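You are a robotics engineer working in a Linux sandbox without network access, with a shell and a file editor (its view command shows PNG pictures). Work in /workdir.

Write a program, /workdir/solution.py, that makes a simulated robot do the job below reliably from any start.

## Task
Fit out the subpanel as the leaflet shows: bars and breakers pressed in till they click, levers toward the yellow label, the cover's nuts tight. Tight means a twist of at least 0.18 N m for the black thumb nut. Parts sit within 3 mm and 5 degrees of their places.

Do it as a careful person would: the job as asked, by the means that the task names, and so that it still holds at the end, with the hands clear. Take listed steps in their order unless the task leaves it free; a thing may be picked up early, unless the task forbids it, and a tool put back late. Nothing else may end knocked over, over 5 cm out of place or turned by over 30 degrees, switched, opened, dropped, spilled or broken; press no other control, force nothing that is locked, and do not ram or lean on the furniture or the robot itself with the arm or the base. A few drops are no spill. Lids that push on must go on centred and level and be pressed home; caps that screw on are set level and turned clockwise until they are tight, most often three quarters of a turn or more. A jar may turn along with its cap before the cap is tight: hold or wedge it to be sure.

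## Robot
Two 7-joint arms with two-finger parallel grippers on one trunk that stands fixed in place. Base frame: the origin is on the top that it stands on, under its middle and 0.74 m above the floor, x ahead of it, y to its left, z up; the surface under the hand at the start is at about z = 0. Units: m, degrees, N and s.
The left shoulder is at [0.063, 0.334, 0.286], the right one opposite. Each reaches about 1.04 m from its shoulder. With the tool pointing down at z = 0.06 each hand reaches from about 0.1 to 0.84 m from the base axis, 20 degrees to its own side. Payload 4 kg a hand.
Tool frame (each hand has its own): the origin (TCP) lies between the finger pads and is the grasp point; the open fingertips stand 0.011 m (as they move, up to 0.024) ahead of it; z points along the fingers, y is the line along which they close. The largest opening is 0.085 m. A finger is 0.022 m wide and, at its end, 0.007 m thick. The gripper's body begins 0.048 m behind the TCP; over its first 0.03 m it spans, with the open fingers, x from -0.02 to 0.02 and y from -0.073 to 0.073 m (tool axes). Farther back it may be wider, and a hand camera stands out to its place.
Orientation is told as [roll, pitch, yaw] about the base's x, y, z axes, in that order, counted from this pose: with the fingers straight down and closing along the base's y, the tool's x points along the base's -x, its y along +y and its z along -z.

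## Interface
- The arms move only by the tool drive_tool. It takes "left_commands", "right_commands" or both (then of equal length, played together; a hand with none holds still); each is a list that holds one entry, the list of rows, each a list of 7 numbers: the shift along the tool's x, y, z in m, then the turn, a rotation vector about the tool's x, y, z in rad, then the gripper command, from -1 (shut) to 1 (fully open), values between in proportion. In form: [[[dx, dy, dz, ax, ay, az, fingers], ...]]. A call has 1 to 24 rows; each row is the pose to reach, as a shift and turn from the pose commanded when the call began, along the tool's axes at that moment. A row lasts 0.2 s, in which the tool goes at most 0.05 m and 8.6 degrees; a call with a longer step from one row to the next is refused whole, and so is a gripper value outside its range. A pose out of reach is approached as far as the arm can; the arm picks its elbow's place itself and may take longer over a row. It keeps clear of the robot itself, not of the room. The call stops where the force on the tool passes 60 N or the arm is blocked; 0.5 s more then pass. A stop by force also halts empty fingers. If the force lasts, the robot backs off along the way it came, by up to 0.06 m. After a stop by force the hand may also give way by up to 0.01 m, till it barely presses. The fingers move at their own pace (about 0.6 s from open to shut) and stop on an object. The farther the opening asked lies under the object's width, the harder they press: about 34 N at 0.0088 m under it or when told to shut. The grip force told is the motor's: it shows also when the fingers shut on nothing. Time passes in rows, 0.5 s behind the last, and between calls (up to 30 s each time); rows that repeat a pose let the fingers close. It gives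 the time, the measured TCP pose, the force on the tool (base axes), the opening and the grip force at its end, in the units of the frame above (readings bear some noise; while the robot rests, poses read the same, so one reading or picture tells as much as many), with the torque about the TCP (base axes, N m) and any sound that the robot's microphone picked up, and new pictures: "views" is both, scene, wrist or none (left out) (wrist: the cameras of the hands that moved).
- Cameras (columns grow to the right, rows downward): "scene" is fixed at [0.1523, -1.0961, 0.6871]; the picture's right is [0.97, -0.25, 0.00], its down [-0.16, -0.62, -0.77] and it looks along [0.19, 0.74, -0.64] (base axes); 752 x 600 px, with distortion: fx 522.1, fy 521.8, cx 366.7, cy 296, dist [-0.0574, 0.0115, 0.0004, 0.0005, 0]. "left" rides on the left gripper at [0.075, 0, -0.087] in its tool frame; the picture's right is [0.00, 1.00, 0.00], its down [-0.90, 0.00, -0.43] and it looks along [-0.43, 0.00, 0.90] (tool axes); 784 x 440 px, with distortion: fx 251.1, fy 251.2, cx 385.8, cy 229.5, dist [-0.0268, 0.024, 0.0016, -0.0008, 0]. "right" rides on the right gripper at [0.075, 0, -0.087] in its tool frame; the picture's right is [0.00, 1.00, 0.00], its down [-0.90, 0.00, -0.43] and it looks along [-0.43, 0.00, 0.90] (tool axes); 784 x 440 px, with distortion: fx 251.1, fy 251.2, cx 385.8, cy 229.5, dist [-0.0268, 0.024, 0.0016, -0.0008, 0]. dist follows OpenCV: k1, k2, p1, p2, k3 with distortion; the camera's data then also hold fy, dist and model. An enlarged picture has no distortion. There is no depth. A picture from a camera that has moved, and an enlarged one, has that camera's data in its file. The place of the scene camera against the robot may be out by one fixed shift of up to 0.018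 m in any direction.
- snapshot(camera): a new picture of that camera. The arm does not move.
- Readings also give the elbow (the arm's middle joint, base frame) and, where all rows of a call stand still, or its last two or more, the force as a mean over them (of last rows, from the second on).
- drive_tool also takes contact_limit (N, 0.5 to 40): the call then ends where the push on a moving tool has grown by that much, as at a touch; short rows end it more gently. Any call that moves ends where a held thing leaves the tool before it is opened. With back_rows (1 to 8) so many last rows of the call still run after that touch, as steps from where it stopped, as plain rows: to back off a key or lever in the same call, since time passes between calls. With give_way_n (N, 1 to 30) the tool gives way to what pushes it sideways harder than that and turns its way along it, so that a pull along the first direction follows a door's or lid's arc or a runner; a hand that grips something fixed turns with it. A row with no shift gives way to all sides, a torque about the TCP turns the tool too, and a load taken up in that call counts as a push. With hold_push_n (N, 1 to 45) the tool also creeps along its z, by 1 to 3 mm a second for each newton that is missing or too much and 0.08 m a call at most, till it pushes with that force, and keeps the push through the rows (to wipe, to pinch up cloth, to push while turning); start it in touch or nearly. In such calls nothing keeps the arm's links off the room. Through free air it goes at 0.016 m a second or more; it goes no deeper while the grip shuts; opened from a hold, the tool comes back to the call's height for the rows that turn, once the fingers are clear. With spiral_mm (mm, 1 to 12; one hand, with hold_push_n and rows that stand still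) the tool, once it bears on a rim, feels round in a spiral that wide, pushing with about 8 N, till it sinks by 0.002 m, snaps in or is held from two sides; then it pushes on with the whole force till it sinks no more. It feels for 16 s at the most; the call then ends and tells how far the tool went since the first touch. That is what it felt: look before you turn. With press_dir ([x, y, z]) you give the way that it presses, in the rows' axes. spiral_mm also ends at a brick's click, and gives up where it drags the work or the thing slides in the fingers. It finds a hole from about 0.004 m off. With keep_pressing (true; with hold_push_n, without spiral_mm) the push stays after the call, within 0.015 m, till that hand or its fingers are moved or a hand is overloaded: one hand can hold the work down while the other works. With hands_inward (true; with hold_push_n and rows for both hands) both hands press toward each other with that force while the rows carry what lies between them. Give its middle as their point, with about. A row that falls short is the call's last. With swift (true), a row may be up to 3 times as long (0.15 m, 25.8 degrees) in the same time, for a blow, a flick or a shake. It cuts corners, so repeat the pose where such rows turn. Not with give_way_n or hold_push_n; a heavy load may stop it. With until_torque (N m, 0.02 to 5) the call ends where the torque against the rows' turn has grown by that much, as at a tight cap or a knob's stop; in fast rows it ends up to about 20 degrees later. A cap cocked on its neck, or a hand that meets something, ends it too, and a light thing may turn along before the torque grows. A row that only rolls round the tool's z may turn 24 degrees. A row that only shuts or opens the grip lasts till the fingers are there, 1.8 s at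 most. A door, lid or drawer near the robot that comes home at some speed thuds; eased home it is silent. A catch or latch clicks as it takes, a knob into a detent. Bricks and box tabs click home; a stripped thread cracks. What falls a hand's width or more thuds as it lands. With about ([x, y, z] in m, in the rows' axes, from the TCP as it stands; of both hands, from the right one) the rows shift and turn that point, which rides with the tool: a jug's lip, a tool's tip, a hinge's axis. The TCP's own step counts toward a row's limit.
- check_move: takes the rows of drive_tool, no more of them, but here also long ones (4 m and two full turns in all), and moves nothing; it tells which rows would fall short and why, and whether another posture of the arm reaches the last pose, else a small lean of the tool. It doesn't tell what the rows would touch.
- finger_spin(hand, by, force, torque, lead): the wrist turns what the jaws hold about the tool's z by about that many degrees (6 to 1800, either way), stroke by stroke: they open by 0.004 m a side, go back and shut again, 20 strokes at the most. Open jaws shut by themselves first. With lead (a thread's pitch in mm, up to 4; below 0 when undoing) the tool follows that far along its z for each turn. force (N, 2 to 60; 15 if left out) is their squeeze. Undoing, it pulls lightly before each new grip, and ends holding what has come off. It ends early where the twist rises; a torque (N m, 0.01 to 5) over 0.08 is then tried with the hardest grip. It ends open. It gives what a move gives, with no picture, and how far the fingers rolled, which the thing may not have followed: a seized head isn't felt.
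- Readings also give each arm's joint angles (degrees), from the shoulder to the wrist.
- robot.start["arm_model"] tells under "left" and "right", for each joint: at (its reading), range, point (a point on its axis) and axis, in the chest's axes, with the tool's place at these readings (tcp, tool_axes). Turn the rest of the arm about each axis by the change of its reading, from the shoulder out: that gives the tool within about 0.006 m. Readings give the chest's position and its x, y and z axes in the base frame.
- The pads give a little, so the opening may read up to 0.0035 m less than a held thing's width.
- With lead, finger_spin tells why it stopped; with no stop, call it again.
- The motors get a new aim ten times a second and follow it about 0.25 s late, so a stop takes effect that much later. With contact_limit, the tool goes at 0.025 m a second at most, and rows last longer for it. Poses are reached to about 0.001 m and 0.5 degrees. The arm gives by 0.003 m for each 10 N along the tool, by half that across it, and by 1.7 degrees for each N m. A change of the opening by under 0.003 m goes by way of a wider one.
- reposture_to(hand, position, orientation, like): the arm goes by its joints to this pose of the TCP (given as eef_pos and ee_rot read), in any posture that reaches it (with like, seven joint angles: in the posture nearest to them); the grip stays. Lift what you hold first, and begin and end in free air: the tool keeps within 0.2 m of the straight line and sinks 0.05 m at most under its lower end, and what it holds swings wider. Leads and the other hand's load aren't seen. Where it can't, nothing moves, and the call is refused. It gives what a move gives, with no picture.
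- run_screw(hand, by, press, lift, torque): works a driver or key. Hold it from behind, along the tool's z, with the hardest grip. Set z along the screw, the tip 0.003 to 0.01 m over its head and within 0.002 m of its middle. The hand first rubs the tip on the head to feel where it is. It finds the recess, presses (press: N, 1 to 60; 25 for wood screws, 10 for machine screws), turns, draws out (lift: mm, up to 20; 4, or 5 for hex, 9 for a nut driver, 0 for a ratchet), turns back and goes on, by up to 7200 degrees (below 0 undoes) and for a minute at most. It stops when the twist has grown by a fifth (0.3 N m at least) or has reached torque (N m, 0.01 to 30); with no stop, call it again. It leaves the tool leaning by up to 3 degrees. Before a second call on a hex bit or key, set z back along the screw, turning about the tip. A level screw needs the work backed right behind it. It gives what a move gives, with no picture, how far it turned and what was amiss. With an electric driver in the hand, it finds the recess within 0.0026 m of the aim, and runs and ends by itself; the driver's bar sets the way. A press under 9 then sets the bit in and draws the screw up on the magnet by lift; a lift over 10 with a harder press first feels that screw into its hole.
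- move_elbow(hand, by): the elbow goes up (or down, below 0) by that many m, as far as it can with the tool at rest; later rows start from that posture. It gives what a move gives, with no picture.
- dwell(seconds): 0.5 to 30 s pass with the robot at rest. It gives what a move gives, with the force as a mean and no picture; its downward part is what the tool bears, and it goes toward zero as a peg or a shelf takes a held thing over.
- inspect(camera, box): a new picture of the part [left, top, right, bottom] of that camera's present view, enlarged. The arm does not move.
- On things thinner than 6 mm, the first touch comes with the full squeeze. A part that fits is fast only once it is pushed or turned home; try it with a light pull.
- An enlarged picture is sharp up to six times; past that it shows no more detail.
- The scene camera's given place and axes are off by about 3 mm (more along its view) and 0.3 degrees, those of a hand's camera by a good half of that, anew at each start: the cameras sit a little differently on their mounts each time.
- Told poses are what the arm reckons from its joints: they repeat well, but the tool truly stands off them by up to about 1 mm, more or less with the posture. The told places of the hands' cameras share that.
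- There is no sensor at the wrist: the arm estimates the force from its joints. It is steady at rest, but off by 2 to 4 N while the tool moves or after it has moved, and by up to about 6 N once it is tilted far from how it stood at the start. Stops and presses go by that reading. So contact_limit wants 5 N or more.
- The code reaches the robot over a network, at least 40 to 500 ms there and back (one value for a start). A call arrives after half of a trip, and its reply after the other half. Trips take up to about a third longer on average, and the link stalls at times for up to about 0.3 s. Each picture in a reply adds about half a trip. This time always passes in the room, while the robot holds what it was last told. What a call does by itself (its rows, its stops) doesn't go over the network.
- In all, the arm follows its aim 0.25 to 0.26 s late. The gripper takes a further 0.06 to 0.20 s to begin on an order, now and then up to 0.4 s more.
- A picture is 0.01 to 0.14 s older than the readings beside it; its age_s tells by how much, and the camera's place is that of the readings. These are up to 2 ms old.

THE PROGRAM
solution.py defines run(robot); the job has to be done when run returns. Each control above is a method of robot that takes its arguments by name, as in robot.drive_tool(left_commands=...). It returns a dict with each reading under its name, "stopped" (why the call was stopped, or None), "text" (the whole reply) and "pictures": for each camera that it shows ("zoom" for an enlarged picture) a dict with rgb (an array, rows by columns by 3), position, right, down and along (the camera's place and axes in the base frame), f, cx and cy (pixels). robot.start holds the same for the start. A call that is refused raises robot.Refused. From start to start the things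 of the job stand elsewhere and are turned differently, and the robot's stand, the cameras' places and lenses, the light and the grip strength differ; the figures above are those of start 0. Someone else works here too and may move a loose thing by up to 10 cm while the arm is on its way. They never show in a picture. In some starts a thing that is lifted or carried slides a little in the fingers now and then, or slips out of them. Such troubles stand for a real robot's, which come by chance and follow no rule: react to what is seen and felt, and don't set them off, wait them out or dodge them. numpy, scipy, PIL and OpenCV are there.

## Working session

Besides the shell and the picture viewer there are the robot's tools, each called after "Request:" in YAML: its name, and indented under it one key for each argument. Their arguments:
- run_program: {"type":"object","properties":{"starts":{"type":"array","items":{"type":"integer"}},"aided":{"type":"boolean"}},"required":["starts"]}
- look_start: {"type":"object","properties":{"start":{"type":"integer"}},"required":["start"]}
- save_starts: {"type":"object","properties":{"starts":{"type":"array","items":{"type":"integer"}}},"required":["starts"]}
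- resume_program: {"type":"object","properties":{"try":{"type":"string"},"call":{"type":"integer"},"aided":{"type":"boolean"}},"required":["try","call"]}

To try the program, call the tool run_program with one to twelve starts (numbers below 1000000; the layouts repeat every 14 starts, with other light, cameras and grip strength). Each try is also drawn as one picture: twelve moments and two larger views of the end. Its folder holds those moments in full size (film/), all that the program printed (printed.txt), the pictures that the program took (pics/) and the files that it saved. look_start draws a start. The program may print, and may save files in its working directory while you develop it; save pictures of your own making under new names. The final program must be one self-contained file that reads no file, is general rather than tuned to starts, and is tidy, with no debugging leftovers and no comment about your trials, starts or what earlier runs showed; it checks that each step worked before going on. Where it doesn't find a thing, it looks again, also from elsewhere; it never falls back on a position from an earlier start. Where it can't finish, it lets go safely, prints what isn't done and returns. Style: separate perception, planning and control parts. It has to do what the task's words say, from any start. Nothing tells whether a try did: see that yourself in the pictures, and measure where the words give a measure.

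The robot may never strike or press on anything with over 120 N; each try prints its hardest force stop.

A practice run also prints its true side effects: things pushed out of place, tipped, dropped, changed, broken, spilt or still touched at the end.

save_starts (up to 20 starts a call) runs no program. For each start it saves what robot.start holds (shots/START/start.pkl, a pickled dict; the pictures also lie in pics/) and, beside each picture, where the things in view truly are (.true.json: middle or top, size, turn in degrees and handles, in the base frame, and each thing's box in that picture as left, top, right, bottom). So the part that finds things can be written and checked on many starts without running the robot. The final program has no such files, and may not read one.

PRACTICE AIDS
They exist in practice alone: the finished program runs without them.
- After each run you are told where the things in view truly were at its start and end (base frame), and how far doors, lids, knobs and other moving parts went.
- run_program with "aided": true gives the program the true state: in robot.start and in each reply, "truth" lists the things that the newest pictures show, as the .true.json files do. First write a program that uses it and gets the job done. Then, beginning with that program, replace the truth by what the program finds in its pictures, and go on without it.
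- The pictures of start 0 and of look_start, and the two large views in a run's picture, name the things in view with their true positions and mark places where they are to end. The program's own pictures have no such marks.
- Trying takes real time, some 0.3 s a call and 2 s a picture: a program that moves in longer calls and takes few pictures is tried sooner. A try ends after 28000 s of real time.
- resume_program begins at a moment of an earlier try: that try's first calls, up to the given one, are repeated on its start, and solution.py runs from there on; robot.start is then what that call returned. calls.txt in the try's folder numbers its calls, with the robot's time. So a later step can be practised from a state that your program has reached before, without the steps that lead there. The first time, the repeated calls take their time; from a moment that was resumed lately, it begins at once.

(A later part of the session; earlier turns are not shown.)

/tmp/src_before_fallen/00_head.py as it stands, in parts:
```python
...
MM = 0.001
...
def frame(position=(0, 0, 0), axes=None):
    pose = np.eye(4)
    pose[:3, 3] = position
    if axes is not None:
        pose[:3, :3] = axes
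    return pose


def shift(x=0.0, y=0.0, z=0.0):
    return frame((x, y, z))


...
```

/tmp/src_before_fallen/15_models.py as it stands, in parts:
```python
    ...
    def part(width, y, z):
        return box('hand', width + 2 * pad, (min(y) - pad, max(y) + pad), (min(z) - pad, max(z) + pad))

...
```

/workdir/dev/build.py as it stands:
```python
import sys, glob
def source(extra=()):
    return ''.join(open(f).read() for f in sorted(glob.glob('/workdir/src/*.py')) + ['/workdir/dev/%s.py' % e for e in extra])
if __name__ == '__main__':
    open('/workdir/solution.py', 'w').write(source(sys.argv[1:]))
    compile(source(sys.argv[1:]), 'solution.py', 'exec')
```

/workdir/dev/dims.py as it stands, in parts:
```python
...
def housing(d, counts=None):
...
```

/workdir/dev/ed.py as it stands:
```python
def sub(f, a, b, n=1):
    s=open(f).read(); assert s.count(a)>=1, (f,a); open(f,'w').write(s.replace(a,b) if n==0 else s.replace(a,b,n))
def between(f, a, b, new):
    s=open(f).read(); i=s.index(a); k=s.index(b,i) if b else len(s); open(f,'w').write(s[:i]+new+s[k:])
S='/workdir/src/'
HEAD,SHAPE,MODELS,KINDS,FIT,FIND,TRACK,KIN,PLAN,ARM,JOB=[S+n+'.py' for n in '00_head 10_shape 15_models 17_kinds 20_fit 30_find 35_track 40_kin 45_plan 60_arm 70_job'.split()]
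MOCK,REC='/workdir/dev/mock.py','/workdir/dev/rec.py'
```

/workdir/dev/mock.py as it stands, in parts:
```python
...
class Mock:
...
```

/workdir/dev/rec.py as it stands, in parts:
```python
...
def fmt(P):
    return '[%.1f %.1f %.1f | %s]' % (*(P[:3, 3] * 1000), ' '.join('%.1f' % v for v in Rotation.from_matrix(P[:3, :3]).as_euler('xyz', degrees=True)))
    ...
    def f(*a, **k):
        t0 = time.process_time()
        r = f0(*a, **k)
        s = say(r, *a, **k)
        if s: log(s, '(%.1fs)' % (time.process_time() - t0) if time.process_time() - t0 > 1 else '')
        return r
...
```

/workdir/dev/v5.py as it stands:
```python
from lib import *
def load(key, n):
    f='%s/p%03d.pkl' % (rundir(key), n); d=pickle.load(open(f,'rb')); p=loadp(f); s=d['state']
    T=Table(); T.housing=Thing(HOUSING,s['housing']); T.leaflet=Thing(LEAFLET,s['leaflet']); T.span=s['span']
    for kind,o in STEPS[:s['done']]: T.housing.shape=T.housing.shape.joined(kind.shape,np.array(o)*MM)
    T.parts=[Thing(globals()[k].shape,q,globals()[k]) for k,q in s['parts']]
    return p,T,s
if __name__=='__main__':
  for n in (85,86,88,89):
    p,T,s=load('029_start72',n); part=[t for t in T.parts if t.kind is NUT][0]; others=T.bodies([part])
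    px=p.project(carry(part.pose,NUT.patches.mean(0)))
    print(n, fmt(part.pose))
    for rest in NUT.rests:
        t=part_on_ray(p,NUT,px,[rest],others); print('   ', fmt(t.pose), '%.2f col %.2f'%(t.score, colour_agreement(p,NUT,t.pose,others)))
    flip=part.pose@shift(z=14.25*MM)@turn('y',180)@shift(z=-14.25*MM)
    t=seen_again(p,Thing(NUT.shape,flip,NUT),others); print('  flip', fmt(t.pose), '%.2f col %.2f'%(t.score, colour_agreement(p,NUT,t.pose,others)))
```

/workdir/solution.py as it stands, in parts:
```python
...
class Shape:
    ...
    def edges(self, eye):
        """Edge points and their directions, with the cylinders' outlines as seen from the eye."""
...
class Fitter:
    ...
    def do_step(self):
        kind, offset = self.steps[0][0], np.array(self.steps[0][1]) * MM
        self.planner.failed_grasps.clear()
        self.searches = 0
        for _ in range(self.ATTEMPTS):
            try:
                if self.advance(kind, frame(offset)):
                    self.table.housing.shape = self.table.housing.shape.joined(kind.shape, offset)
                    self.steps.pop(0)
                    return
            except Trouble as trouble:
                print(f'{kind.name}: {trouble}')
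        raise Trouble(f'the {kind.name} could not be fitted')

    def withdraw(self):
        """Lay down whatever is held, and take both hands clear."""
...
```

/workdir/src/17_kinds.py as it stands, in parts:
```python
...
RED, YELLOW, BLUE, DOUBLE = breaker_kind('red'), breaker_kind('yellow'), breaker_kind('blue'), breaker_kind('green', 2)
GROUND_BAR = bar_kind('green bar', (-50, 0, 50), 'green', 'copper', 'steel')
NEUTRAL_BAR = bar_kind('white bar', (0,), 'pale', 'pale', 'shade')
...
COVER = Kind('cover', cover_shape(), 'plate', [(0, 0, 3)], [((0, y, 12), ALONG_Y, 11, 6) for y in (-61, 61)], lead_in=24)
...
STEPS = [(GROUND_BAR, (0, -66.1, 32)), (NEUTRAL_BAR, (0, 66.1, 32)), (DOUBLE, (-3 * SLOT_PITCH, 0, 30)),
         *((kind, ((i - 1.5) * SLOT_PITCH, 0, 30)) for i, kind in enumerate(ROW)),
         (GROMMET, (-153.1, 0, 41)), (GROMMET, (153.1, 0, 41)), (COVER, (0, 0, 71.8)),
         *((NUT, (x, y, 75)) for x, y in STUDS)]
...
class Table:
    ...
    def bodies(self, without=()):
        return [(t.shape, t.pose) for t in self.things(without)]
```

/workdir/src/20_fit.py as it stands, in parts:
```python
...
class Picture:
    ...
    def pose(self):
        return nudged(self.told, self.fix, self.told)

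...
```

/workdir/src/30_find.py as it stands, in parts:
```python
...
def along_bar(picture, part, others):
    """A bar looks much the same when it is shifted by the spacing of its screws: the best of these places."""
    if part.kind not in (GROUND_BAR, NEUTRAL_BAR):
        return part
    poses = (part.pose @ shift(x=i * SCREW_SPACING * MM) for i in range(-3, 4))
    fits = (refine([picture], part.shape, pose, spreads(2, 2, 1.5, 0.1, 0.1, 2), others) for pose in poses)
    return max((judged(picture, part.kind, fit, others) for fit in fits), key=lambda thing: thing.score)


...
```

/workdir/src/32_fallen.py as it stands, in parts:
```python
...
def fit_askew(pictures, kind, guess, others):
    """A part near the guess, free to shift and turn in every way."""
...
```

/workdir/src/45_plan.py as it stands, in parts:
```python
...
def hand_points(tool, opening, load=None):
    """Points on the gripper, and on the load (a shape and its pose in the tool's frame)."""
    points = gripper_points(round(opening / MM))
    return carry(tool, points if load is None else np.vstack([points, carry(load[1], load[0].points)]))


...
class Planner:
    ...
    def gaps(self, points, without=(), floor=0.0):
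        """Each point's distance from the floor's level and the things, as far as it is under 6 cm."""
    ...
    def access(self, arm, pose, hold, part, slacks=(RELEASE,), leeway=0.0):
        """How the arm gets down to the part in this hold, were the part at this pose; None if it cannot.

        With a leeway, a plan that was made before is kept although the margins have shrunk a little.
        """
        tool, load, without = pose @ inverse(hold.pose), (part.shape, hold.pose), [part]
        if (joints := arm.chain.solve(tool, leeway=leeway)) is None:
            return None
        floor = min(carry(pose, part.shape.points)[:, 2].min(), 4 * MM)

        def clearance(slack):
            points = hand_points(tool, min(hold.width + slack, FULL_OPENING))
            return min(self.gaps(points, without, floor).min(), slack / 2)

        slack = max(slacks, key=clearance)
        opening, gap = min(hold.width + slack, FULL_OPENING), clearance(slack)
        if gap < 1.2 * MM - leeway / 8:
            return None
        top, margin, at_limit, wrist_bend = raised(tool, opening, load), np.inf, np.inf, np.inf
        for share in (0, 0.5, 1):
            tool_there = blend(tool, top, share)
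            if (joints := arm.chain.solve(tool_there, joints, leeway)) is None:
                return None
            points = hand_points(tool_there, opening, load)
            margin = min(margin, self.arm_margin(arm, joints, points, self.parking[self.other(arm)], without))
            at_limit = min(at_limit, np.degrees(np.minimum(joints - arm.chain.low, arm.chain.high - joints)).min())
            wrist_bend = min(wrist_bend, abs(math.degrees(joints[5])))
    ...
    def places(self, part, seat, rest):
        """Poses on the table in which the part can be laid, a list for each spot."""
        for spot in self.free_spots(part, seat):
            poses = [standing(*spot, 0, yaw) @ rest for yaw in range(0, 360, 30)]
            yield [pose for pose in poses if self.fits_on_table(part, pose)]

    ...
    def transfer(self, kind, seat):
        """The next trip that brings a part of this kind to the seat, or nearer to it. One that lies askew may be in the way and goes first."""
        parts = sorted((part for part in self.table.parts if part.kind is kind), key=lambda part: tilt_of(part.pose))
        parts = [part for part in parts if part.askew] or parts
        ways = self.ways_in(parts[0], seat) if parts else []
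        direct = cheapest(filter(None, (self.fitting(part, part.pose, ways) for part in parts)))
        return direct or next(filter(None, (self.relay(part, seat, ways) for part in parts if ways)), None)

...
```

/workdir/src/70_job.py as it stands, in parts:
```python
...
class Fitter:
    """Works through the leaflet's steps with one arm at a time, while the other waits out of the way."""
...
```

View /tmp/a.png

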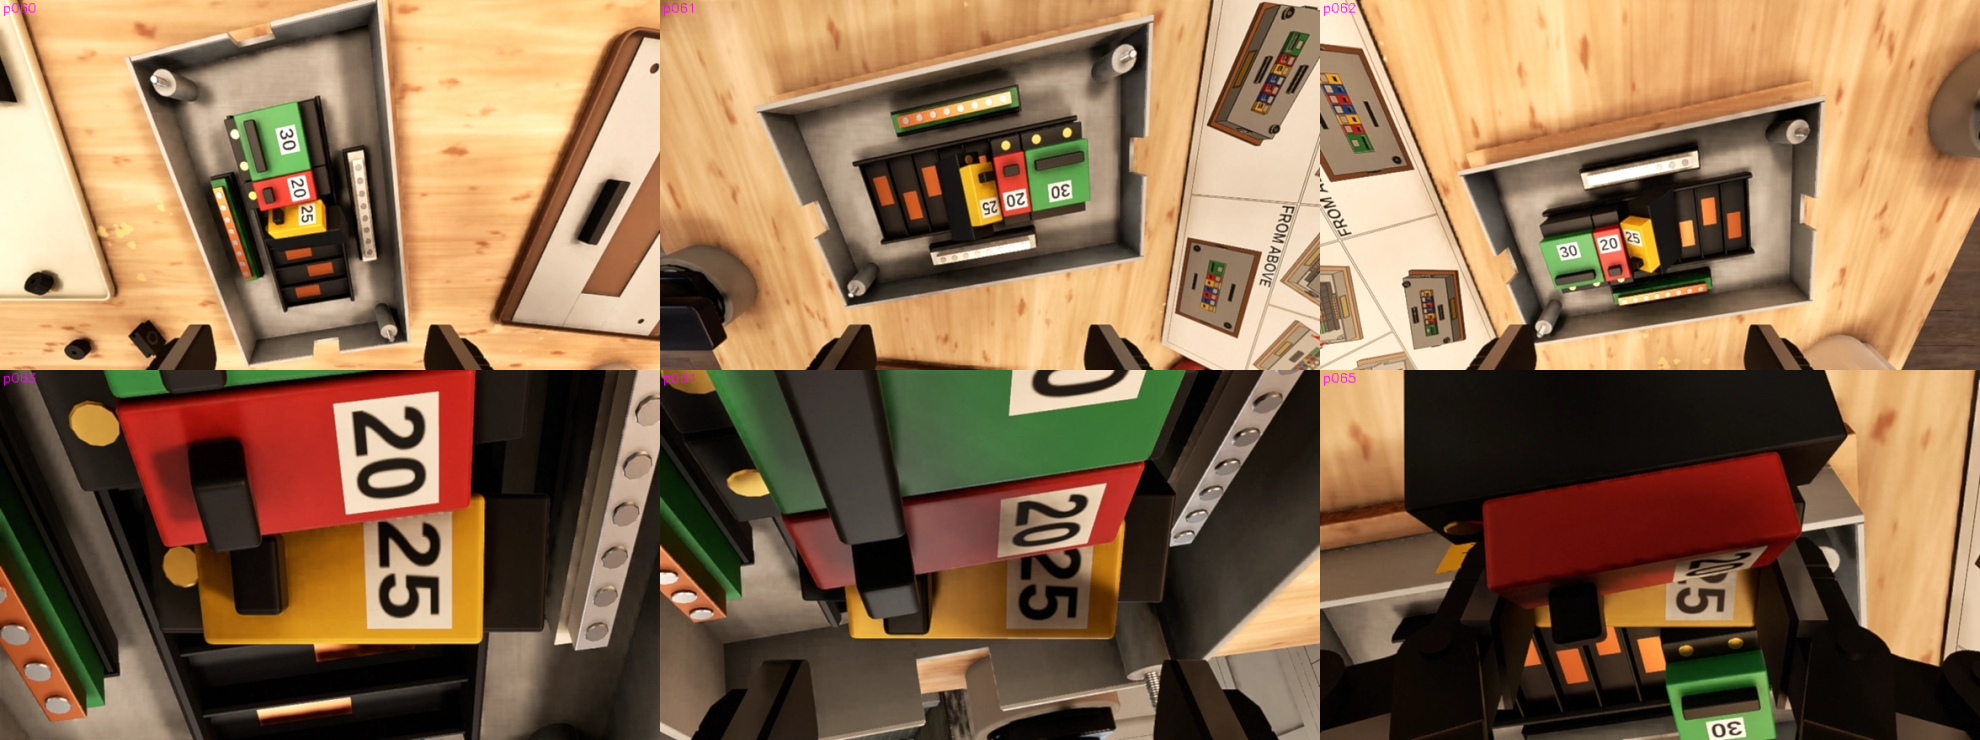

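```bash
cd /workdir/dev; python3 - <<'E'
from ed import *
sub(PLAN, """        if gap < 1.2 * MM - leeway / 8:
            return None
""", """        if part.askew and pose is part.pose:
            gap = min(gap, self.gaps(hand_points(tool, hold.width), without, floor).min())
        if gap < 1.2 * MM - leeway / 8:
            return None
""")
sub(PLAN, """        With a leeway, a plan that was made before is kept although the margins have shrunk a little.
""", """        With a leeway, a plan that was made before is kept although the margins have shrunk a little. A part that
        lies askew may lean on another, on which the fingers must not close.
""")
sub(FIND, """A bar looks much the same when it is shifted by the spacing of its screws: the best of these places.\"\"\"
    if part.kind not in (GROUND_BAR, NEUTRAL_BAR):""", """A lying bar looks much the same when it is shifted by the spacing of its screws: the best of these places.\"\"\"
    if part.kind not in (GROUND_BAR, NEUTRAL_BAR) or abs(part.pose[2, 0]) > 0.9:""")
E
cat resume.py; cat t_plan.py | head -30; sed -n 1,60p mock.py
```

```text
# usage: python3 resume.py STATEFILE  -> writes dev/xs.py, which defines restore(robot) -> Fitter
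import sys, base64, pickle, zlib
d = pickle.load(open(sys.argv[1], 'rb'))
d['room'] = d['room'].astype('float32')
blob = base64.b64encode(zlib.compress(pickle.dumps(d))).decode()
open('/workdir/dev/xs.py', 'w').write('''

import base64, zlib, pickle
_S = pickle.loads(zlib.decompress(base64.b64decode(%r)))
def restore(robot):
    class R:
        Refused = robot.Refused
        def __getattr__(self, n): return getattr(robot, n)
    r = R(); r.start = dict(_S['start']); r.start['pictures'] = {s: dict(f=251.1, cx=385.8, cy=229.5, rgb=np.zeros((440, 784, 3), np.uint8)) for s in ('left', 'right')}
    f = Fitter(r); t = f.table
    f.link.readings.update({k: v for k, v in robot.start.items() if k not in ('arm_model', 'pictures')})
    f.link.call('dwell', seconds=0.5)
    for a, (fix, cal) in zip(f.arms, _S['fix']):
        a.aim, a.camera_fix[:], a.calibrated = a.pose, fix, cal
        a.opening = a.width
    t.housing = Thing(HOUSING, _S['housing']); t.leaflet = Thing(LEAFLET, _S['leaflet']); t.span = _S['span']; t.room = _S['room'].astype(float)
    t.parts = [Thing(KINDS[k].shape, p, KINDS[k]) for k, p in _S['parts']]
    for kind, o in STEPS[:_S['done']]: t.housing.shape = t.housing.shape.joined(kind.shape, np.array(o) * MM)
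    f.steps = list(STEPS[_S['done']:]); f.label_known = _S['label']; f.placed = _S['placed']
    f.arm = f.arms[_S['arm'] == 'right']
    if _S['hold']: f.hold = Hold(*_S['hold']); f.taken = f.hold.pose
    if _S['held']: f.held = Thing(KINDS[_S['held'][0]].shape, _S['held'][1], KINDS[_S['held'][0]]); f.arm.opening = 0
    _n[0] = _S['n']
    return f
''' % blob)
from mock import *
def setup(i):
    m = Mock(i); f = Fitter(m); t = f.table
    t.housing, t.leaflet, t.parts, t.span = Thing(HOUSING, m.housing.pose), m.leaflet, list(m.parts), m.span
    fn = '/tmp/room%d.npy' % i
    try: t.room = np.load(fn)
    except Exception:
        t.room = find_room(survey_pics(i), t); np.save(fn, t.room)
    w = f.arms[int(m.housing.pose[1, 3] < -0.1)]; o = f.planner.other(w); w.calibrated = True
    m.q[o.side] = f.planner.parking[o]; m.tool[o.side] = o.chain.forward(m.q[o.side])[0]; f.link.readings.update(m.reply())
    return m, f
if __name__ == '__main__':
    t0 = time.time(); print([len(holds_of(k)) for k in dict.fromkeys(k for k, _ in STEPS)], time.time() - t0)
    for i in map(int, sys.argv[1:]):
        m, f = setup(i); pl = f.planner; arms = ''
        for kind, off in STEPS:
            seat = frame(np.array(off) * MM)
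            for k in range(4):
                t0 = time.time(); t = pl.transfer(kind, seat)
                part = t.part if t else [p for p in f.table.parts if p.kind is kind][0]
                arms += '-' if not t else t.arm.side[0] if t.place is not None else t.arm.side[0].upper()
                if t and t.place is None and t.hold.lean: print(i, kind.name, 'fits leaning', t.hold.lean, round(t.cost))
                if t and t.place is None: break
                print(i, kind.name, fmt(part.pose), 'foot %.0f' % (np.linalg.norm(np.abs(part.pose[:2, 3]) - (0.063, 0.334)) / MM), t and (t.arm.side, 'lean %.0f' % (180 - tilt_of(part.pose @ inverse(t.hold.pose))), t.hold.cost, fmt(t.place), round(t.cost)), '%.1fs' % (time.time() - t0))
                if not t: break
                part.pose = t.place
            if kind is NUT: t0 = time.time(); s = pl.strokes(seat); print(i, 'strokes', s and (s.arm.side, s.hold.lean, s.first, s.arc, round(s.cost)), '%.1fs' % (time.time() - t0))
            f.table.parts.remove(part); f.table.housing.shape = f.table.housing.shape.joined(kind.shape, seat[:3, 3])
        print('==', i, arms, flush=True)
import sys; sys.path.insert(0, '/workdir/dev')
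from lib import *
LEAF = {0:(0.672,-0.202,-86),1:(0.681,0.111,-90),2:(0.674,0.192,-86),3:(0.59,0.168,-89),4:(0.639,-0.199,-92),5:(0.628,0.198,-88),6:(0.689,0.152,-91),7:(0.659,0.124,-82),8:(0.682,0.103,-92),9:(0.681,0.172,-92),10:(0.666,-0.181,-92),11:(0.673,0.124,-86),12:(0.675,0.117,-90),13:(0.649,0.04,-88)}
SPAN = {0:(-0.87,0.38),10:(-0.87,0.38),4:(-0.81,0.44),3:(-0.41,0.84),5:(-0.41,0.84),13:(-0.56,0.68)}
class Refused(Exception): pass
class Mock:
    Refused = Refused
    def __init__(self, i, seed=0, trouble=0.0):
        self.rng = np.random.default_rng(seed); self.trouble = trouble
        self.start = start(i); self.t = 0; self.n = 0; self.pics = 0; self.heard = None; self.issues = []
        self.housing, self.parts = true_things(i)
        if i == 5: self.parts.append(Thing(GROMMET.shape, standing(0.093, 0.249, 0, 30), GROMMET))
        if i == 10 and sum(p.kind is NUT for p in self.parts) < 2: self.parts.append(Thing(NUT.shape, standing(0.155, 0.088, 0, 0), NUT))
        x, y, yaw = LEAF[i]; p = leaflet_pose(0, 0, yaw); m = carry(p, LEAFLET.middle)
        self.leaflet = Thing(LEAFLET, leaflet_pose(x - m[0], y - m[1], yaw)); self.span = SPAN.get(i, (-0.46, 0.78))
        self.label = Thing(Shape([box('yellow', 100, (-97.4, -97.1), (33, 61))]), self.housing.pose)
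        cover = [p for p in self.parts if p.kind is COVER][0]
        self.tray = Thing(Shape([box('board', 330, 250, (-4, -0.2))]), cover.pose.copy())
        self.chain = {s: Chain(self.start, s) for s in ('left', 'right')}
        self.q = {s: np.radians(self.start[s + '_joint angles']) for s in self.chain}
        self.tool = {s: self.chain[s].forward(self.q[s])[0] for s in self.chain}
        self.w = {s: FULL_OPENING for s in self.chain}; self.held = {s: None for s in self.chain}
        self.err = {s: self.rng.normal(size=6) * spreads(1.8, 1.8, 2.5, .2, .2, .2) for s in self.chain}
        self.seated = []; self.done = {}
    def note(self, s):
        if s not in self.issues: self.issues.append(s); print('   !! t=%.0f' % self.t, s)
    def reply(self, stopped=None, **extra):
        r = dict(stopped=stopped, time_s=self.t, text='', **extra); self.n += 1
        if self.heard: r['heard'] = self.heard; self.heard = None
        for s, T in self.tool.items():
            r.update({s + '_eef_pos': T[:3, 3].round(4).tolist(), s + '_ee_rot': Rotation.from_matrix(T[:3, :3] @ TOOL_DOWN).as_euler('xyz', degrees=True).round(1).tolist(),
                      s + '_gripper_width': self.w[s], s + '_joint angles': np.degrees(self.q[s]).tolist(), s + '_force': [0, 0, 0], s + '_ft_torque': [0, 0, 0], s + '_finger_force': 0})
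        return r
    def things(self): return [self.housing, self.leaflet, self.tray, Thing(MAST_FOOT, np.eye(4)), *self.parts]
    def seat_of(self, part):
        for k, o in STEPS:
            d = inverse(self.housing.pose @ frame(np.array(o) * MM)) @ part.pose
            if k is part.kind and np.linalg.norm(d[:2, 3]) < 1.2 * MM and tilt_of(d) < 3 and min(yaw_gap(yaw_of(d), t) for t in k.turns) < (16 if k is NUT else 1.5): return d
    def touch(self, s):
        pts = hand_points(self.tool[s], self.w[s]); h = self.held[s]
        def hit(pts, skip, depth):
            if pts[:, 2].min() < -depth: return 'table'
            for t in self.things():
                if t in skip or np.linalg.norm(t.middle - self.tool[s][:3, 3]) > t.shape.radius + 0.25: continue
                loc = carry(inverse(t.pose), pts); loc = loc[(np.abs(loc - t.shape.middle) < t.shape.size / 2).all(1)]
                if len(loc) and t.shape.gap(loc).min() < -depth: return t.kind.name if t.kind else 'housing' if t is self.housing else 'leaflet/tray'
        r = hit(pts, [h[0]] if h else [], 0.8 * MM)
        if r: return 'hand on ' + r
        if h:
            d = self.seat_of(h[0])
            if d is not None:
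                if d[2, 3] < h[0].kind.thread + 1 * MM and h[0].kind.clicks and h[0] not in self.seated: self.heard = 'snap'; self.seated.append(h[0])
                return 'seat' if d[2, 3] < h[0].kind.thread else None
            r = hit(carry(h[0].pose, h[0].shape.points), [h[0]], 0.3 * MM)
            return r and 'part on ' + r
    def put(self, s, T):
        self.tool[s] = T
        if self.held[s]: self.held[s][0].pose = T @ self.held[s][1]
    def drop(self, s):
        part = self.held[s][0]; self.held[s] = None
```

```bash
cd /workdir; cat src/00_head.py src/10_shape.py; sed -n 60,107p src/15_models.py; sed -n 110,230p src/20_fit.py; cat src/40_kin.py
```

```text
"""Fit out the subpanel: bars, breakers, grommets, cover and thumb nuts, in the leaflet's order.

The file has five parts: geometry and the models of the things, perception, planning, control, and the job itself.
Poses are 4 x 4 matrices in the base frame, lengths are in metres (the models' tables are in millimetres).
"""
import collections
import contextlib
import functools
import itertools
import math
import re

import cv2
import numpy as np
from scipy.spatial.distance import cdist
from scipy.spatial.transform import Rotation

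MM = 0.001
UP = np.array([0.0, 0.0, 1.0])
TOOL_DOWN = np.diag([-1.0, 1.0, -1.0])


class Trouble(Exception):
    """A step did not work out."""


# ======================================================================================================================
# Geometry
# ======================================================================================================================

def frame(position=(0, 0, 0), axes=None):
    pose = np.eye(4)
    pose[:3, 3] = position
    if axes is not None:
        pose[:3, :3] = axes
    return pose


def shift(x=0.0, y=0.0, z=0.0):
    return frame((x, y, z))


def rotation(vector):
    return cv2.Rodrigues(np.asarray(vector, float))[0]


def rotation_vector(axes):
    return Rotation.from_matrix(axes).as_rotvec()


def turn(axis, degrees):
    return frame(axes=rotation(np.eye(3)['xyz'.index(axis)] * math.radians(degrees)))


def standing(x, y, z, yaw):
    return shift(x, y, z) @ turn('z', yaw)


def inverse(pose):
    axes = pose[:3, :3].T
    return frame(-axes @ pose[:3, 3], axes)


def carry(pose, points):
    return np.asarray(points) @ pose[:3, :3].T + pose[:3, 3]


def nudged(pose, twist, pivot):
    """The pose moved by (x, y, z) and turned by a rotation vector, both in the pivot's frame."""
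    return pivot @ frame(twist[:3], rotation(twist[3:])) @ inverse(pivot) @ pose


def pointing_down(x, y, z, yaw):
    return standing(x, y, z, yaw) @ frame(axes=TOOL_DOWN)


def yaw_of(pose):
    return math.degrees(math.atan2(pose[1, 0], pose[0, 0]))


def tilt_of(pose):
    return math.degrees(math.acos(np.clip(pose[2, 2], -1, 1)))


def distance(a, b):
    return float(np.linalg.norm(a[:3, 3] - b[:3, 3]))


def angle_between(a, b):
    return math.degrees(np.linalg.norm(rotation_vector(a[:3, :3].T @ b[:3, :3])))


def unit(vectors):
    return vectors / np.maximum(np.linalg.norm(vectors, axis=-1, keepdims=True), 1e-12)


def blend(a, b, share):
    spin = rotation_vector(a[:3, :3].T @ b[:3, :3])
    return frame(a[:3, 3] + share * (b[:3, 3] - a[:3, 3]), a[:3, :3] @ rotation(share * spin))


# ======================================================================================================================
# Models of the things
# ======================================================================================================================

COLOURS = {
    'table': (215, 160, 100), 'hand': (30, 27, 24), 'black': (40, 38, 35), 'grey': (125, 118, 108),
    'rim': (195, 182, 168), 'plate': (210, 198, 185), 'board': (190, 120, 60), 'copper': (245, 150, 65),
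    'red': (195, 35, 28), 'yellow': (235, 180, 35), 'blue': (45, 90, 180), 'green': (50, 145, 55),
    'white': (238, 230, 212), 'steel': (205, 195, 182), 'brass': (215, 165, 45), 'pale': (205, 208, 215), 'shade': (132, 128, 122)}
MATERIALS = list(COLOURS)
PALETTE = np.array(list(COLOURS.values()), float)
TABLE, HAND, PALE, SHADE = (MATERIALS.index(name) for name in ('table', 'hand', 'pale', 'shade'))


def box(material, x, y, z):
    """A box; each side is a (from, to) pair or a width about the middle, in millimetres."""
    spans = [sorted(s) if np.ndim(s) else (-s / 2, s / 2) for s in (x, y, z)]
    return MATERIALS.index(material), False, np.array(spans, float).T * MM


def drum(material, x, y, diameter, z):
    """An upright cylinder."""
    r = diameter / 2
    return MATERIALS.index(material), True, np.array([(x - r, x + r), (y - r, y + r), z], float).T * MM


class Shape:
    """A rigid thing made of boxes and upright cylinders, with points spread along its edges."""

    def __init__(self, solids, spacing=3.0):
        self.solids, self.spacing = solids, spacing
        self.material = np.array([s[0] for s in solids])
        self.round = np.array([s[1] for s in solids])
        self.low, self.high = (np.array([s[2][i] for s in solids]) for i in (0, 1))
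        self.middle = (self.low.min(0) + self.high.max(0)) / 2
        self.size = self.high.max(0) - self.low.min(0)
        self.radius = np.linalg.norm(self.size) / 2
        self.corners = self.middle + self.size * np.array(list(itertools.product((-0.5, 0.5), repeat=3)))
        self.counts = np.maximum(np.round((self.high - self.low) / (spacing * MM)), 1).astype(int)
        points, tangents = [], []
        for low, high, is_round, count in zip(self.low, self.high, self.round, self.counts):
            if is_round:
                angle = np.linspace(0, 2 * np.pi, max(10, 3 * count[0]), endpoint=False)
                ring = np.stack([np.cos(angle), np.sin(angle), 0 * angle], 1)
                for z in (low[2], high[2]):
                    points.append(np.r_[(low + high)[:2] / 2, z] + ring * (high - low)[0] / 2)
                    tangents.append(np.cross(UP, ring))
                continue
            for axis, a, b in itertools.product(range(3), (low, high), (low, high)):
                edge = np.empty((count[axis], 3))
                edge[:, axis] = low[axis] + (high - low)[axis] * (np.arange(count[axis]) + 0.5) / count[axis]
                edge[:, (axis + 1) % 3], edge[:, (axis + 2) % 3] = a[(axis + 1) % 3], b[(axis + 2) % 3]
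                if (high - low)[axis] > 1.5 * MM:
                    points.append(edge)
                    tangents.append(np.tile(np.eye(3)[axis], (count[axis], 1)))
        self.points, self.tangents = np.vstack(points), np.vstack(tangents)

    def joined(self, other, offset):
        """This shape with another one fixed to it."""
        return Shape(self.solids + [(*solid[:2], solid[2] + offset) for solid in other.solids], self.spacing)

    def edges(self, eye):
        """Edge points and their directions, with the cylinders' outlines as seen from the eye."""
        points, tangents = [self.points], [self.tangents]
        for low, high, count in zip(self.low[self.round], self.high[self.round], self.counts[self.round]):
            centre, radius = (low + high)[:2] / 2, (high - low)[0] / 2
            away = eye[:2] - centre
            spread = math.acos(min(1.0, radius / max(np.linalg.norm(away), 1e-9)))
            z = low[2] + (high - low)[2] * (np.arange(count[2]) + 0.5) / count[2]
            for angle in math.atan2(away[1], away[0]) + np.array([-spread, spread]):
                x, y = centre + radius * np.array([math.cos(angle), math.sin(angle)])
                points.append(np.stack([x + 0 * z, y + 0 * z, z], 1))
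                tangents.append(np.tile(UP, (len(z), 1)))
        return np.vstack(points), np.vstack(tangents)

    def cast(self, eye, rays, up):
        """For unit rays from the eye: how far each goes before it meets the shape, and the material there.

        Pale things look pale only on the faces that are turned up.
        """
        depth, material = np.full(len(rays), np.inf), np.full(len(rays), TABLE)
        to_middle = self.middle - eye
        close = np.flatnonzero(np.linalg.norm(np.cross(rays, to_middle), axis=1) < self.radius)
        if not len(close):
            return depth, material
        rays = np.where(np.abs(rays[close]) < 1e-9, 1e-9, rays[close])
        enter, leave = -np.inf, np.inf
        for axis in range(3):
            a = (self.low[:, axis] - eye[axis])[None] / rays[:, axis, None]
            b = (self.high[:, axis] - eye[axis])[None] / rays[:, axis, None]
            enter, leave = np.maximum(enter, np.minimum(a, b)), np.minimum(leave, np.maximum(a, b))
        if self.round.any():
            offset = eye[:2] - (self.low + self.high)[self.round, :2] / 2
            radius = (self.high - self.low)[self.round, 0] / 2
            a, b = (rays[:, :2] ** 2).sum(1)[:, None], rays[:, :2] @ offset.T
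            square = b * b - a * ((offset ** 2).sum(1) - radius ** 2)
            root = np.sqrt(np.maximum(square, 0))
            enter[:, self.round] = np.where(square > 0, np.maximum(enter[:, self.round], (-b - root) / a), np.inf)
            leave[:, self.round] = np.minimum(leave[:, self.round], (-b + root) / a)
        enter = np.where((enter < leave) & (enter > 0), enter, np.inf)
        first = enter.argmin(1)
        depth[close] = enter[np.arange(len(rays)), first]
        material[close] = np.where(np.isfinite(depth[close]), self.material[first], TABLE)
        if (pale := material[close] == PALE).any():
            lit = self.gap(eye + rays[pale] * depth[close[pale], None] + 0.1 * MM * up) > 0.05 * MM
            material[close[pale]] = np.where(lit, PALE, SHADE)
        return depth, material

    def gap(self, points):
        """Distance from each point to the shape; below zero inside."""
        off = np.abs(points[:, None] - (self.low + self.high) / 2)
        half = (self.high - self.low) / 2
        over = off - half
        radial = np.linalg.norm(off[:, self.round, :2], axis=2) - half[self.round, 0]
        over[:, self.round, 0], over[:, self.round, 1] = radial, np.minimum(radial, 0)
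        return (np.linalg.norm(np.maximum(over, 0), axis=2) + np.minimum(over.max(2), 0)).min(1)



def leaflet_shape():
    """The card, with its origin in the middle of the lower edge and y up its slope."""
    return Shape([box('white', 420, (0, 328), (-2, 0))], 12)


def leaflet_pose(x, y, yaw):
    return standing(x, y, 0, yaw) @ turn('x', 54)


HOUSING, LEAFLET = housing_shape(), leaflet_shape()
MAST_FOOT = Shape([drum('grey', 0, 0, 104, (0, 60)), box('black', (-110, 76), 52, (0, 106))], 20)

# The gripper, in the tool's frame.
FULL_OPENING = 0.0853
CAMERA_ON_TOOL = frame((0.075, 0, -0.087), Rotation.from_matrix([[0, -0.903, -0.429], [1, 0, 0], [0, -0.429, 0.903]]).as_matrix())


def fingertip(opening):
    """How far the fingertips stand ahead of the TCP."""
    return (math.sqrt(57.5 ** 2 - (37 - (FULL_OPENING - opening) / MM / 2) ** 2) - 33) * MM


@functools.cache
def gripper_shape(opening_mm, camera=True, pad=0.0):
    """The gripper at an opening; `pad` makes it thicker all round."""
    inner, tip = opening_mm / 2, fingertip(opening_mm * MM) / MM

    def part(width, y, z):
        return box('hand', width + 2 * pad, (min(y) - pad, max(y) + pad), (min(z) - pad, max(z) + pad))

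    solids = [part(30, (-22, 22), (-60, -45)), part(30, (-40, 40), (-95, -60)), drum('hand', 0, 0, 76, (-160, -95))]
    for s in (-1, 1):
        solids += [part(22, (s * inner, s * (inner + 7)), (tip - 37.5, tip)),
                   part(16, (s * (inner + 7), s * (inner + 12.5)), (tip - 38, tip - 6)),
                   part(27, (s * inner, s * (inner + 18)), (tip - 42, tip - 37.5)),
                   part(30, (s * inner, s * (inner + 31)), (tip - 54, tip - 42))]
        for share in (0.2, 0.5, 0.8):
            y, z = inner + 7 + share * (6 - inner), tip - 45 + share * (-33 - tip)
            solids.append(part(39, (s * (y - 9), s * (y + 9)), (z - 9, z + 9)))
            y, z = inner + 25 + share * (33 - inner), tip - 50 + share * (-28 - tip)
            solids.append(part(16, (s * (y - 9), s * (y + 9)), (z - 9, z + 9)))
    if camera:
        solids += [box('hand', (63, 94), 32, (-113, -77)), box('hand', (-55, -30), 30, (-118, -77)),
                   box('hand', (30, 79), 96, (-172, -126))]
    return Shape(solids, 7)

        steps = np.array([-2.2, -0.3, 0.3, 2.2])[:, None, None] / picture.focal[0]
        sides = cast(bodies, eye, unit(rays + steps * across).reshape(-1, 3))[1].reshape(4, -1)
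        change = PALETTE[sides[2]] - PALETTE[sides[1]]
        keep = (sides[0] == sides[1]) & (sides[2] == sides[3]) & (sides != HAND).all(0)
        keep &= np.linalg.norm(change, axis=1) > self.LEAST_CONTRAST
        self.index, self.sides, self.change = index[keep], sides[1:3, keep], unit(change[keep])
        self.local, points = local[self.index], points[keep]
        self.pixels = picture.project(points)
        self.along = unit(picture.project(points + 1e-4 * tangents[self.index] @ pose[:3, :3].T) - self.pixels)
        aside = (picture.project(points + 1e-4 * across[keep]) - self.pixels) / 1e-4
        normal = self.along[:, ::-1] * (1, -1)
        self.normal = normal * np.sign((normal * aside).sum(1))[:, None]
        self.scale = float(np.median(np.abs((normal * aside).sum(1)))) if len(points) else 1.0

    def __len__(self):
        return len(self.local)

    def profiles(self, reach):
        """How steeply the colour changes in the expected way, at offsets (pixels) across each edge point."""
        step = max(0.5, reach / 30)
        offsets = np.arange(-math.ceil(reach / step) - 2, math.ceil(reach / step) + 3) * step
        line = self.pixels[:, None] + offsets[:, None] * self.normal[:, None]
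        colour = sum(sample(self.picture.smooth, line + k * self.along[:, None]) for k in (-1.5, 0, 1.5)) / 3
        level = (colour * self.change[:, None]).sum(2)
        span = 2 if step < 0.8 else 1
        slope = level[:, 2 + span:level.shape[1] - 2 + span] - level[:, 2 - span:-2 - span]
        return offsets[2:-2], slope

    def strength(self, slope):
        """Slopes as shares from 0 to 1, high only at the steepest place around."""
        around = cv2.dilate(slope.astype(np.float32), np.ones((1, 9), np.uint8))
        return np.clip(slope / np.maximum(around, 1e-3), 0, 1) ** 3 * np.clip((slope - 3) / 22, 0, 1)

    def match(self, reach):
        """The offset of the best edge within reach of each point, and a weight for it."""
        offsets, slope = self.profiles(reach)
        peaks = np.zeros_like(slope)
        peaks[:, 1:-1] = np.where((slope[:, 1:-1] >= slope[:, :-2]) & (slope[:, 1:-1] > slope[:, 2:]), slope[:, 1:-1], 0)
        best = np.clip((np.sqrt(np.maximum(peaks, 0)) * np.exp(-0.5 * (offsets / reach) ** 2)).argmax(1), 1, len(offsets) - 2)
        rows = np.arange(len(best))
        a, b, c = slope[rows, best - 1], slope[rows, best], slope[rows, best + 1]
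        fine = np.clip((c - a) / np.maximum(2 * (2 * b - a - c), 1e-6), -0.5, 0.5)
        return offsets[best] + fine * (offsets[1] - offsets[0]), np.clip((peaks[rows, best] - 4) / 25, 0, 1)

    def offsets(self, pose, camera=None):
        """How far (pixels) the edge points move across their edges with another pose of the thing or the camera."""
        return ((self.picture.project(carry(pose, self.local), camera) - self.pixels) * self.normal).sum(1)


# A pose, and the share of the edges expected there that were found.
Fit = collections.namedtuple('Fit', 'pose score')


def twists(**ranges):
    """A grid of twists; each of x, y, z (mm) and rx, ry, rz (degrees) is given as (reach, step)."""
    axes = []
    for name, size in zip(('x', 'y', 'z', 'rx', 'ry', 'rz'), spreads(1, 1, 1, 1, 1, 1)):
        reach, step = ranges.get(name, (0, 1))
        axes.append(np.arange(-int(reach / step), int(reach / step) + 1) * step * size)
    return np.stack(np.meshgrid(*axes), -1).reshape(-1, 6)


def spreads(x, y, z, rx, ry, rz):
    return np.r_[np.array([x, y, z]) * MM, np.radians([rx, ry, rz])]


def vote(pictures, shape, pose, grid, others=(), pivot=None):
    """The best of the poses that the grid's twists lead to, by the edges that each would explain."""
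    pivot = frame(carry(pose, shape.middle)) if pivot is None else pivot
    total, count = np.zeros(len(grid)), 0
    for picture in pictures:
        outline = Outline(picture, shape, pose, others)
        if len(outline) < 5:
            continue
        slopes = np.stack([outline.offsets(nudged(pose, 1e-4 * e, pivot)) for e in np.eye(6)], 1) / 1e-4
        thin = max(1, len(outline) // 300)
        moved = slopes[::thin] @ grid.T
        offsets, slope = outline.profiles(min(np.abs(moved).max() + 2, 150))
        step = offsets[1] - offsets[0]
        blur = max(2, round(1.2 * MM * outline.scale / step))
        strength = cv2.dilate(outline.strength(slope)[::thin], np.ones((1, blur | 1), np.uint8))
        strength = cv2.GaussianBlur(strength, (0, 0), sigmaX=0.5 * blur + 0.3, sigmaY=0.01)
        cells = np.clip(np.round((moved - offsets[0]) / step), 0, len(offsets) - 1).astype(np.int32)
        total += np.take_along_axis(strength, cells, 1).sum(0) * thin
        count += len(outline)
    return Fit(nudged(pose, grid[total.argmax()], pivot), total.max() / (count + 10)) if count else Fit(pose, 0.0)


def refine(pictures, shape, pose, spread, others=(), pivot=None, reaches=(2.5, 1.5, 0.8, 0.6), camera_spread=None):
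    """Draw the pose onto the pictures' edges, sought within each of `reaches` (mm) in turn.

    `spread` tells how far the pose may stray. With `camera_spread`, the correction that the pictures share is fitted too.
    """
    pivot = frame(carry(pose, shape.middle)) if pivot is None else pivot
    state, score = np.zeros(6), 0.0
    if camera_spread is not None:
        state, spread = np.r_[state, pictures[0].fix], np.r_[spread, camera_spread]
    for reach in reaches:
        outlines = [o for o in (Outline(p, shape, nudged(pose, state[:6], pivot), others) for p in pictures) if len(o) >= 5]
        if not outlines:
            return Fit(pose, 0.0)

        def moved(s):
            cameras = [nudged(o.picture.told, s[6:], o.picture.told) if len(s) > 6 else None for o in outlines]
            return np.concatenate([o.offsets(nudged(pose, s[:6], pivot), c) for o, c in zip(outlines, cameras)])

        slopes = np.stack([moved(state + 1e-5 * e) for e in np.eye(len(state))], 1) / 1e-5
        reach_px = [max(2.0, reach * MM * o.scale) for o in outlines]
        found, weight = (np.concatenate(v) for v in zip(*[o.match(r) for o, r in zip(outlines, reach_px)]))
        width = np.concatenate([np.full(len(o), r) for o, r in zip(outlines, reach_px)])
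        noise = np.concatenate([np.full(len(o), 1.0 + 0.3 * MM * o.scale) for o in outlines])
        change = np.zeros(len(state))
        for narrow in (1.0, 0.6, 0.4, 0.4):
            w = weight / (1 + ((found - slopes @ change) / (narrow * width)) ** 2) ** 2 / noise ** 2
            normal = slopes.T @ (w[:, None] * slopes) + np.diag(spread ** -2.0)
            change = np.linalg.solve(normal, slopes.T @ (w * found) - state / spread ** 2)
        state = state + change
        if camera_spread is not None:
            pictures[0].fix[:] = state[6:]
        hit = np.abs(found - slopes @ change) < noise
        score = float((np.minimum(1.5 * weight, 1) * hit).sum() / (len(hit) + 5))

# ======================================================================================================================
# Planning: the arms' kinematics
# ======================================================================================================================

class Chain:
    """One arm's joints, from the model that the robot tells at its start. Angles are in radians."""

    WRIST_TO_TCP = 0.31
    MARGINS = np.radians([6, 6, 6, 0, 6, 6, 6])

    def __init__(self, start, side):
        model = start['arm_model'][side]
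        chest = frame(start['chest position'], np.array(start['chest axes']).T)
        self.zero = np.radians(model['at'])
        self.low, self.high = np.radians(model['range']).T + np.array([self.MARGINS, -self.MARGINS])
        self.low[3], self.high[3] = self.low[3] + math.radians(8), self.high[3] - math.radians(1)
        self.points, self.axes = carry(chest, model['point']), unit(np.array(model['axis']) @ chest[:3, :3].T)
        self.tool = chest @ frame(model['tcp'], Rotation.from_matrix(np.array(model['tool_axes']).T).as_matrix())
        self.cross = np.array([np.cross(np.eye(3), axis) for axis in self.axes])
        self.foot = self.points[0, :2]

    def forward(self, joints):
        """The tool's pose, and a point on each joint's axis with that axis."""
        change = (joints - self.zero)[:, None, None]
        turns = np.eye(3) + np.sin(change) * self.cross + (1 - np.cos(change)) * (self.cross @ self.cross)
        axes, offset = np.eye(3), np.zeros(3)
        points, directions = np.empty((7, 3)), np.empty((7, 3))
        for i in range(7):
            points[i], directions[i] = axes @ self.points[i] + offset, axes @ self.axes[i]
            axes = axes @ turns[i]
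            offset = points[i] - axes @ self.points[i]
        return frame(offset, axes) @ self.tool, points, directions

    def swing(self, joints):
        """The first joint's angle that points the arm at where its wrist is in this posture."""
        x, y = self.forward(joints)[1][5, :2] - self.foot
        return math.atan2(y, x) * np.sign(self.axes[0, 2])

    def solve(self, pose, near=None, leeway=0.0):
        """Joint angles for a tool pose with the elbow straight up, or None. A leeway (m) loosens the joints' limits."""
        wrist = pose[:3, 3] - self.WRIST_TO_TCP * pose[:3, 2] - self.points[1]
        if not 0.22 - leeway < np.linalg.norm(wrist) < 0.75 + leeway:
            return None
        if near is None:
            joints = np.radians([0.0, 25, 0, 90, 0, 65, 0])
            joints[0] = math.atan2(wrist[1], wrist[0]) * np.sign(self.axes[0, 2])
            tool, _, directions = self.forward(joints)
            spin = tool[:3, :3].T @ pose[:3, :3]
            joints[6] = math.atan2(spin[1, 0] - spin[0, 1], spin[0, 0] + spin[1, 1]) * np.sign(directions[6] @ tool[:3, 2])
        else:
            joints = near.copy()
        free = [0, 1, 3, 4, 5, 6]
        for _ in range(25):
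            tool, points, directions = self.forward(joints)
            error = np.r_[pose[:3, 3] - tool[:3, 3], 0.3 * cv2.Rodrigues(pose[:3, :3] @ tool[:3, :3].T)[0][:, 0]]
            if np.abs(error).max() < 0.3 * MM:
                if near is None:
                    joints = (joints + np.pi) % (2 * np.pi) - np.pi
                return joints if (np.minimum(joints - self.low, self.high - joints) > -2 * leeway).all() else None
            slopes = np.vstack([np.cross(directions, tool[:3, 3] - points).T, 0.3 * directions.T])[:, free]
            step = slopes.T @ np.linalg.solve(slopes @ slopes.T + 1e-4 * np.eye(6), error)
            joints[free] += step / max(1, np.abs(step).max() / 0.5)
        return None

    def links(self, joints):
        """Balls that cover the column, upper arm, forearm and wrist: their centres, radii, and which link each is of."""
        tool, points, _ = self.forward(joints)
        corners = [np.r_[self.foot, 0.02], points[1], points[3], points[5], tool[:3, 3] - 0.15 * tool[:3, 2]]
        centres = np.vstack([np.linspace(a, b, 12) for a, b in itertools.pairwise(corners)])
        return centres, np.repeat([0.047, 0.055, 0.048, 0.043], 12), np.repeat(range(4), 12)
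```

```bash
cd /workdir/dev; cat > v31.py <<'E'
from v5 import *
for key, ns, steps in [('032_start3', (52, 53, 54), (7, 8, 9, 10, 11)), ('032_start16', (65, 66, 67), (9, 10, 11)), ('032_start3', (91, 92, 93), (12, 13)), ('032_start41', (26, 27, 28), (1, 2, 3))]:
    ps = [load(key, n)[0] for n in ns]; _, T, s = load(key, ns[-1])
    known = T.bodies() + ([(COVER.shape, T.housing.pose @ shift(z=0.071))] if steps[0] == 12 else [])
    for step in steps:
        kind = STEPS[step][0]; seated = T.housing.pose @ frame(np.array(STEPS[step][1]) * MM)
        print(key, kind.name, '%.2f' % fit_askew(ps, kind, seated @ shift(z=kind.thread), known).score)
# the leaning breaker
p, T, s = load('033_start21', 63)
from mock import *
m = Mock(7); f = Fitter(m); t = f.table; t.housing, t.leaflet, t.parts, t.span = T.housing, T.leaflet, T.parts, T.span
t.room = pickle.load(open(sorted(glob.glob('/workdir/runs/033_start21/state*.pkl'))[-1], 'rb'))['room']
for x in t.parts: x.askew = x.pose[2, 3] > 0.02
f.arms[0].calibrated = True
r = f.planner.transfer(YELLOW, frame(np.array(STEPS[4][1]) * MM)); print(r and (r.arm.side, fmt(r.part.pose), r.hold.width, r.hold.lean, r.hold.cost, r.cost))
E
OMP_NUM_THREADS=1 python3 -W ignore v31.py
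```

```text
032_start3 blue breaker 0.21
032_start3 yellow breaker 0.31
032_start3 grommet 0.42
032_start3 grommet 0.36
032_start3 cover 0.15
032_start16 grommet 0.12
032_start16 grommet 0.34
032_start16 cover 0.13
032_start3 thumb nut 0.13
032_start3 thumb nut 0.06
032_start41 white bar 0.25
032_start41 green breaker 0.23
032_start41 red breaker 0.26
('left', '[309.6 110.4 42.1 | 14.08 -39.89 -177.11]', 0.075, np.float64(22.5), np.float64(5.5), np.float64(70.66744278808866))
```

```bash
cd /workdir/dev; python3 - <<'E'
from ed import *
sub(JOB, """    except Trouble as trouble:
        print(f'Stopped, as {trouble}. Not done: {", ".join(kind.name for kind, _ in fitter.steps)}.')
    fitter.withdraw()""", """    except Exception as trouble:  # Whatever the cause, the hands still have to let go safely.
        print(f'Stopped: {trouble}. Not done: {", ".join(kind.name for kind, _ in fitter.steps)}.')
    fitter.withdraw()""")
sub(HEAD, """The file has five parts: geometry and the models of the things, perception, planning, control, and the job itself.
""", """The file has these parts: geometry, the models of the things, perception, planning, and control. Things are found by
their colours in the hand cameras' pictures and then located by fitting their models to the pictures' edges.
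""")
E
tail -25 mock.py; export OMP_NUM_THREADS=1; (python3 -W ignore mock.py 0.08 4 0 1 2 3 5 6 2>&1 | grep -v "'seat'" > /tmp/m0.txt &) ; (python3 -W ignore mock.py 0.08 7 8 9 10 11 12 13 2>&1 | grep -v "'seat'" > /tmp/m1.txt &); cd ..; python3 dev/build.py; python3 -m pyflakes solution.py 2>&1 | head; python3 - <<'E'
import re,ast
s=open('/workdir/solution.py').read()
t=ast.parse(s)
names=set()
for n in ast.walk(t):
    if isinstance(n,(ast.FunctionDef,ast.ClassDef)): names.add(n.name)
    if isinstance(n,ast.Attribute) and isinstance(n.ctx,ast.Store): names.add(n.attr)
    if isinstance(n,ast.Name) and isinstance(n.ctx,ast.Store) and n.id.isupper(): names.add(n.id)
for n in sorted(names):
    c=len(re.findall(r'\b%s\b'%n,s))
    if c<2: print('unused',n)
print(max(len(l) for l in s.splitlines()), sum(len(l)>130 for l in s.splitlines()), len(s.splitlines()))
print([l for l in s.splitlines() if len(l)>140])
E
```

```text
        _s0 = Fitter.do_step
        def _s(self):
            if len(STEPS) - len(self.steps) >= int(os.environ['N']): raise Trouble('enough')
            _s0(self)
        Fitter.do_step = _s
    if os.environ.get('DROP'):
        _p0 = Fitter.press; _dropped = set()
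        def _p(self, seat):
            if (id(m), len(self.steps)) not in _dropped and str(len(STEPS) - len(self.steps)) in os.environ['DROP'].split(','):
                _dropped.add((id(m), len(self.steps))); self.arm.move(shift(z=0.02) @ self.arm.aim); m.drop(self.arm.side); m.w[self.arm.side] = 0; self.arm.follow([self.arm.aim]); self.check_grip()
            return _p0(self, seat)
        Fitter.press = _p
        _ff = find_fallen
        def ff(*a):
            t0 = time.time(); r = _ff(*a); print('      fallen', r and (fmt(r.pose), round(r.score, 2)), '%.1fs' % (time.time() - t0)); return r
        import lib; lib.find_fallen = ff
    _tr = Planner.transfer
    def tr(self, kind, seat):
        t0 = time.time(); t = _tr(self, kind, seat)
        print('  %4.0f' % m.t, kind.name, t and (t.arm.side, 'seat' if t.place is None else 'relay ' + fmt(t.place), 'hold %.0f cost %.0f' % (t.hold.cost, t.cost)), '%.1fs' % (time.time() - t0), flush=True)
        return t
    Planner.transfer = tr
    for a in sys.argv[2:]:
        t0 = time.time(); print('layout', a, flush=True); m = Mock(int(a) % 14, int(a), float(sys.argv[1])); run(m)
        print('== layout', a, 'done', len(m.done), 'sim %.0f calls %d pics %d real %.0f' % (m.t, m.n, m.pics, time.time() - t0), m.issues, flush=True)
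python3.13: No module named pyflakes
unused __len__
unused run
145 34 2204
['    votes = sum(s.at(points, 0, cv2.GaussianBlur(s.maps[colour].clip(0), (0, 0), s.picture.focal[0] * 0.02)[None]) ** 0.5 for s in surprises)', '        ways += [[*before, *way, *after] for way in ways for before, after in (([backed[0]], []), ([], [backed[1]]), ([backed[0]], [backed[1]]))]', '        """The next trip that brings a part of this kind to the seat, or nearer to it. One that lies askew may be in the way and goes first."""']
```

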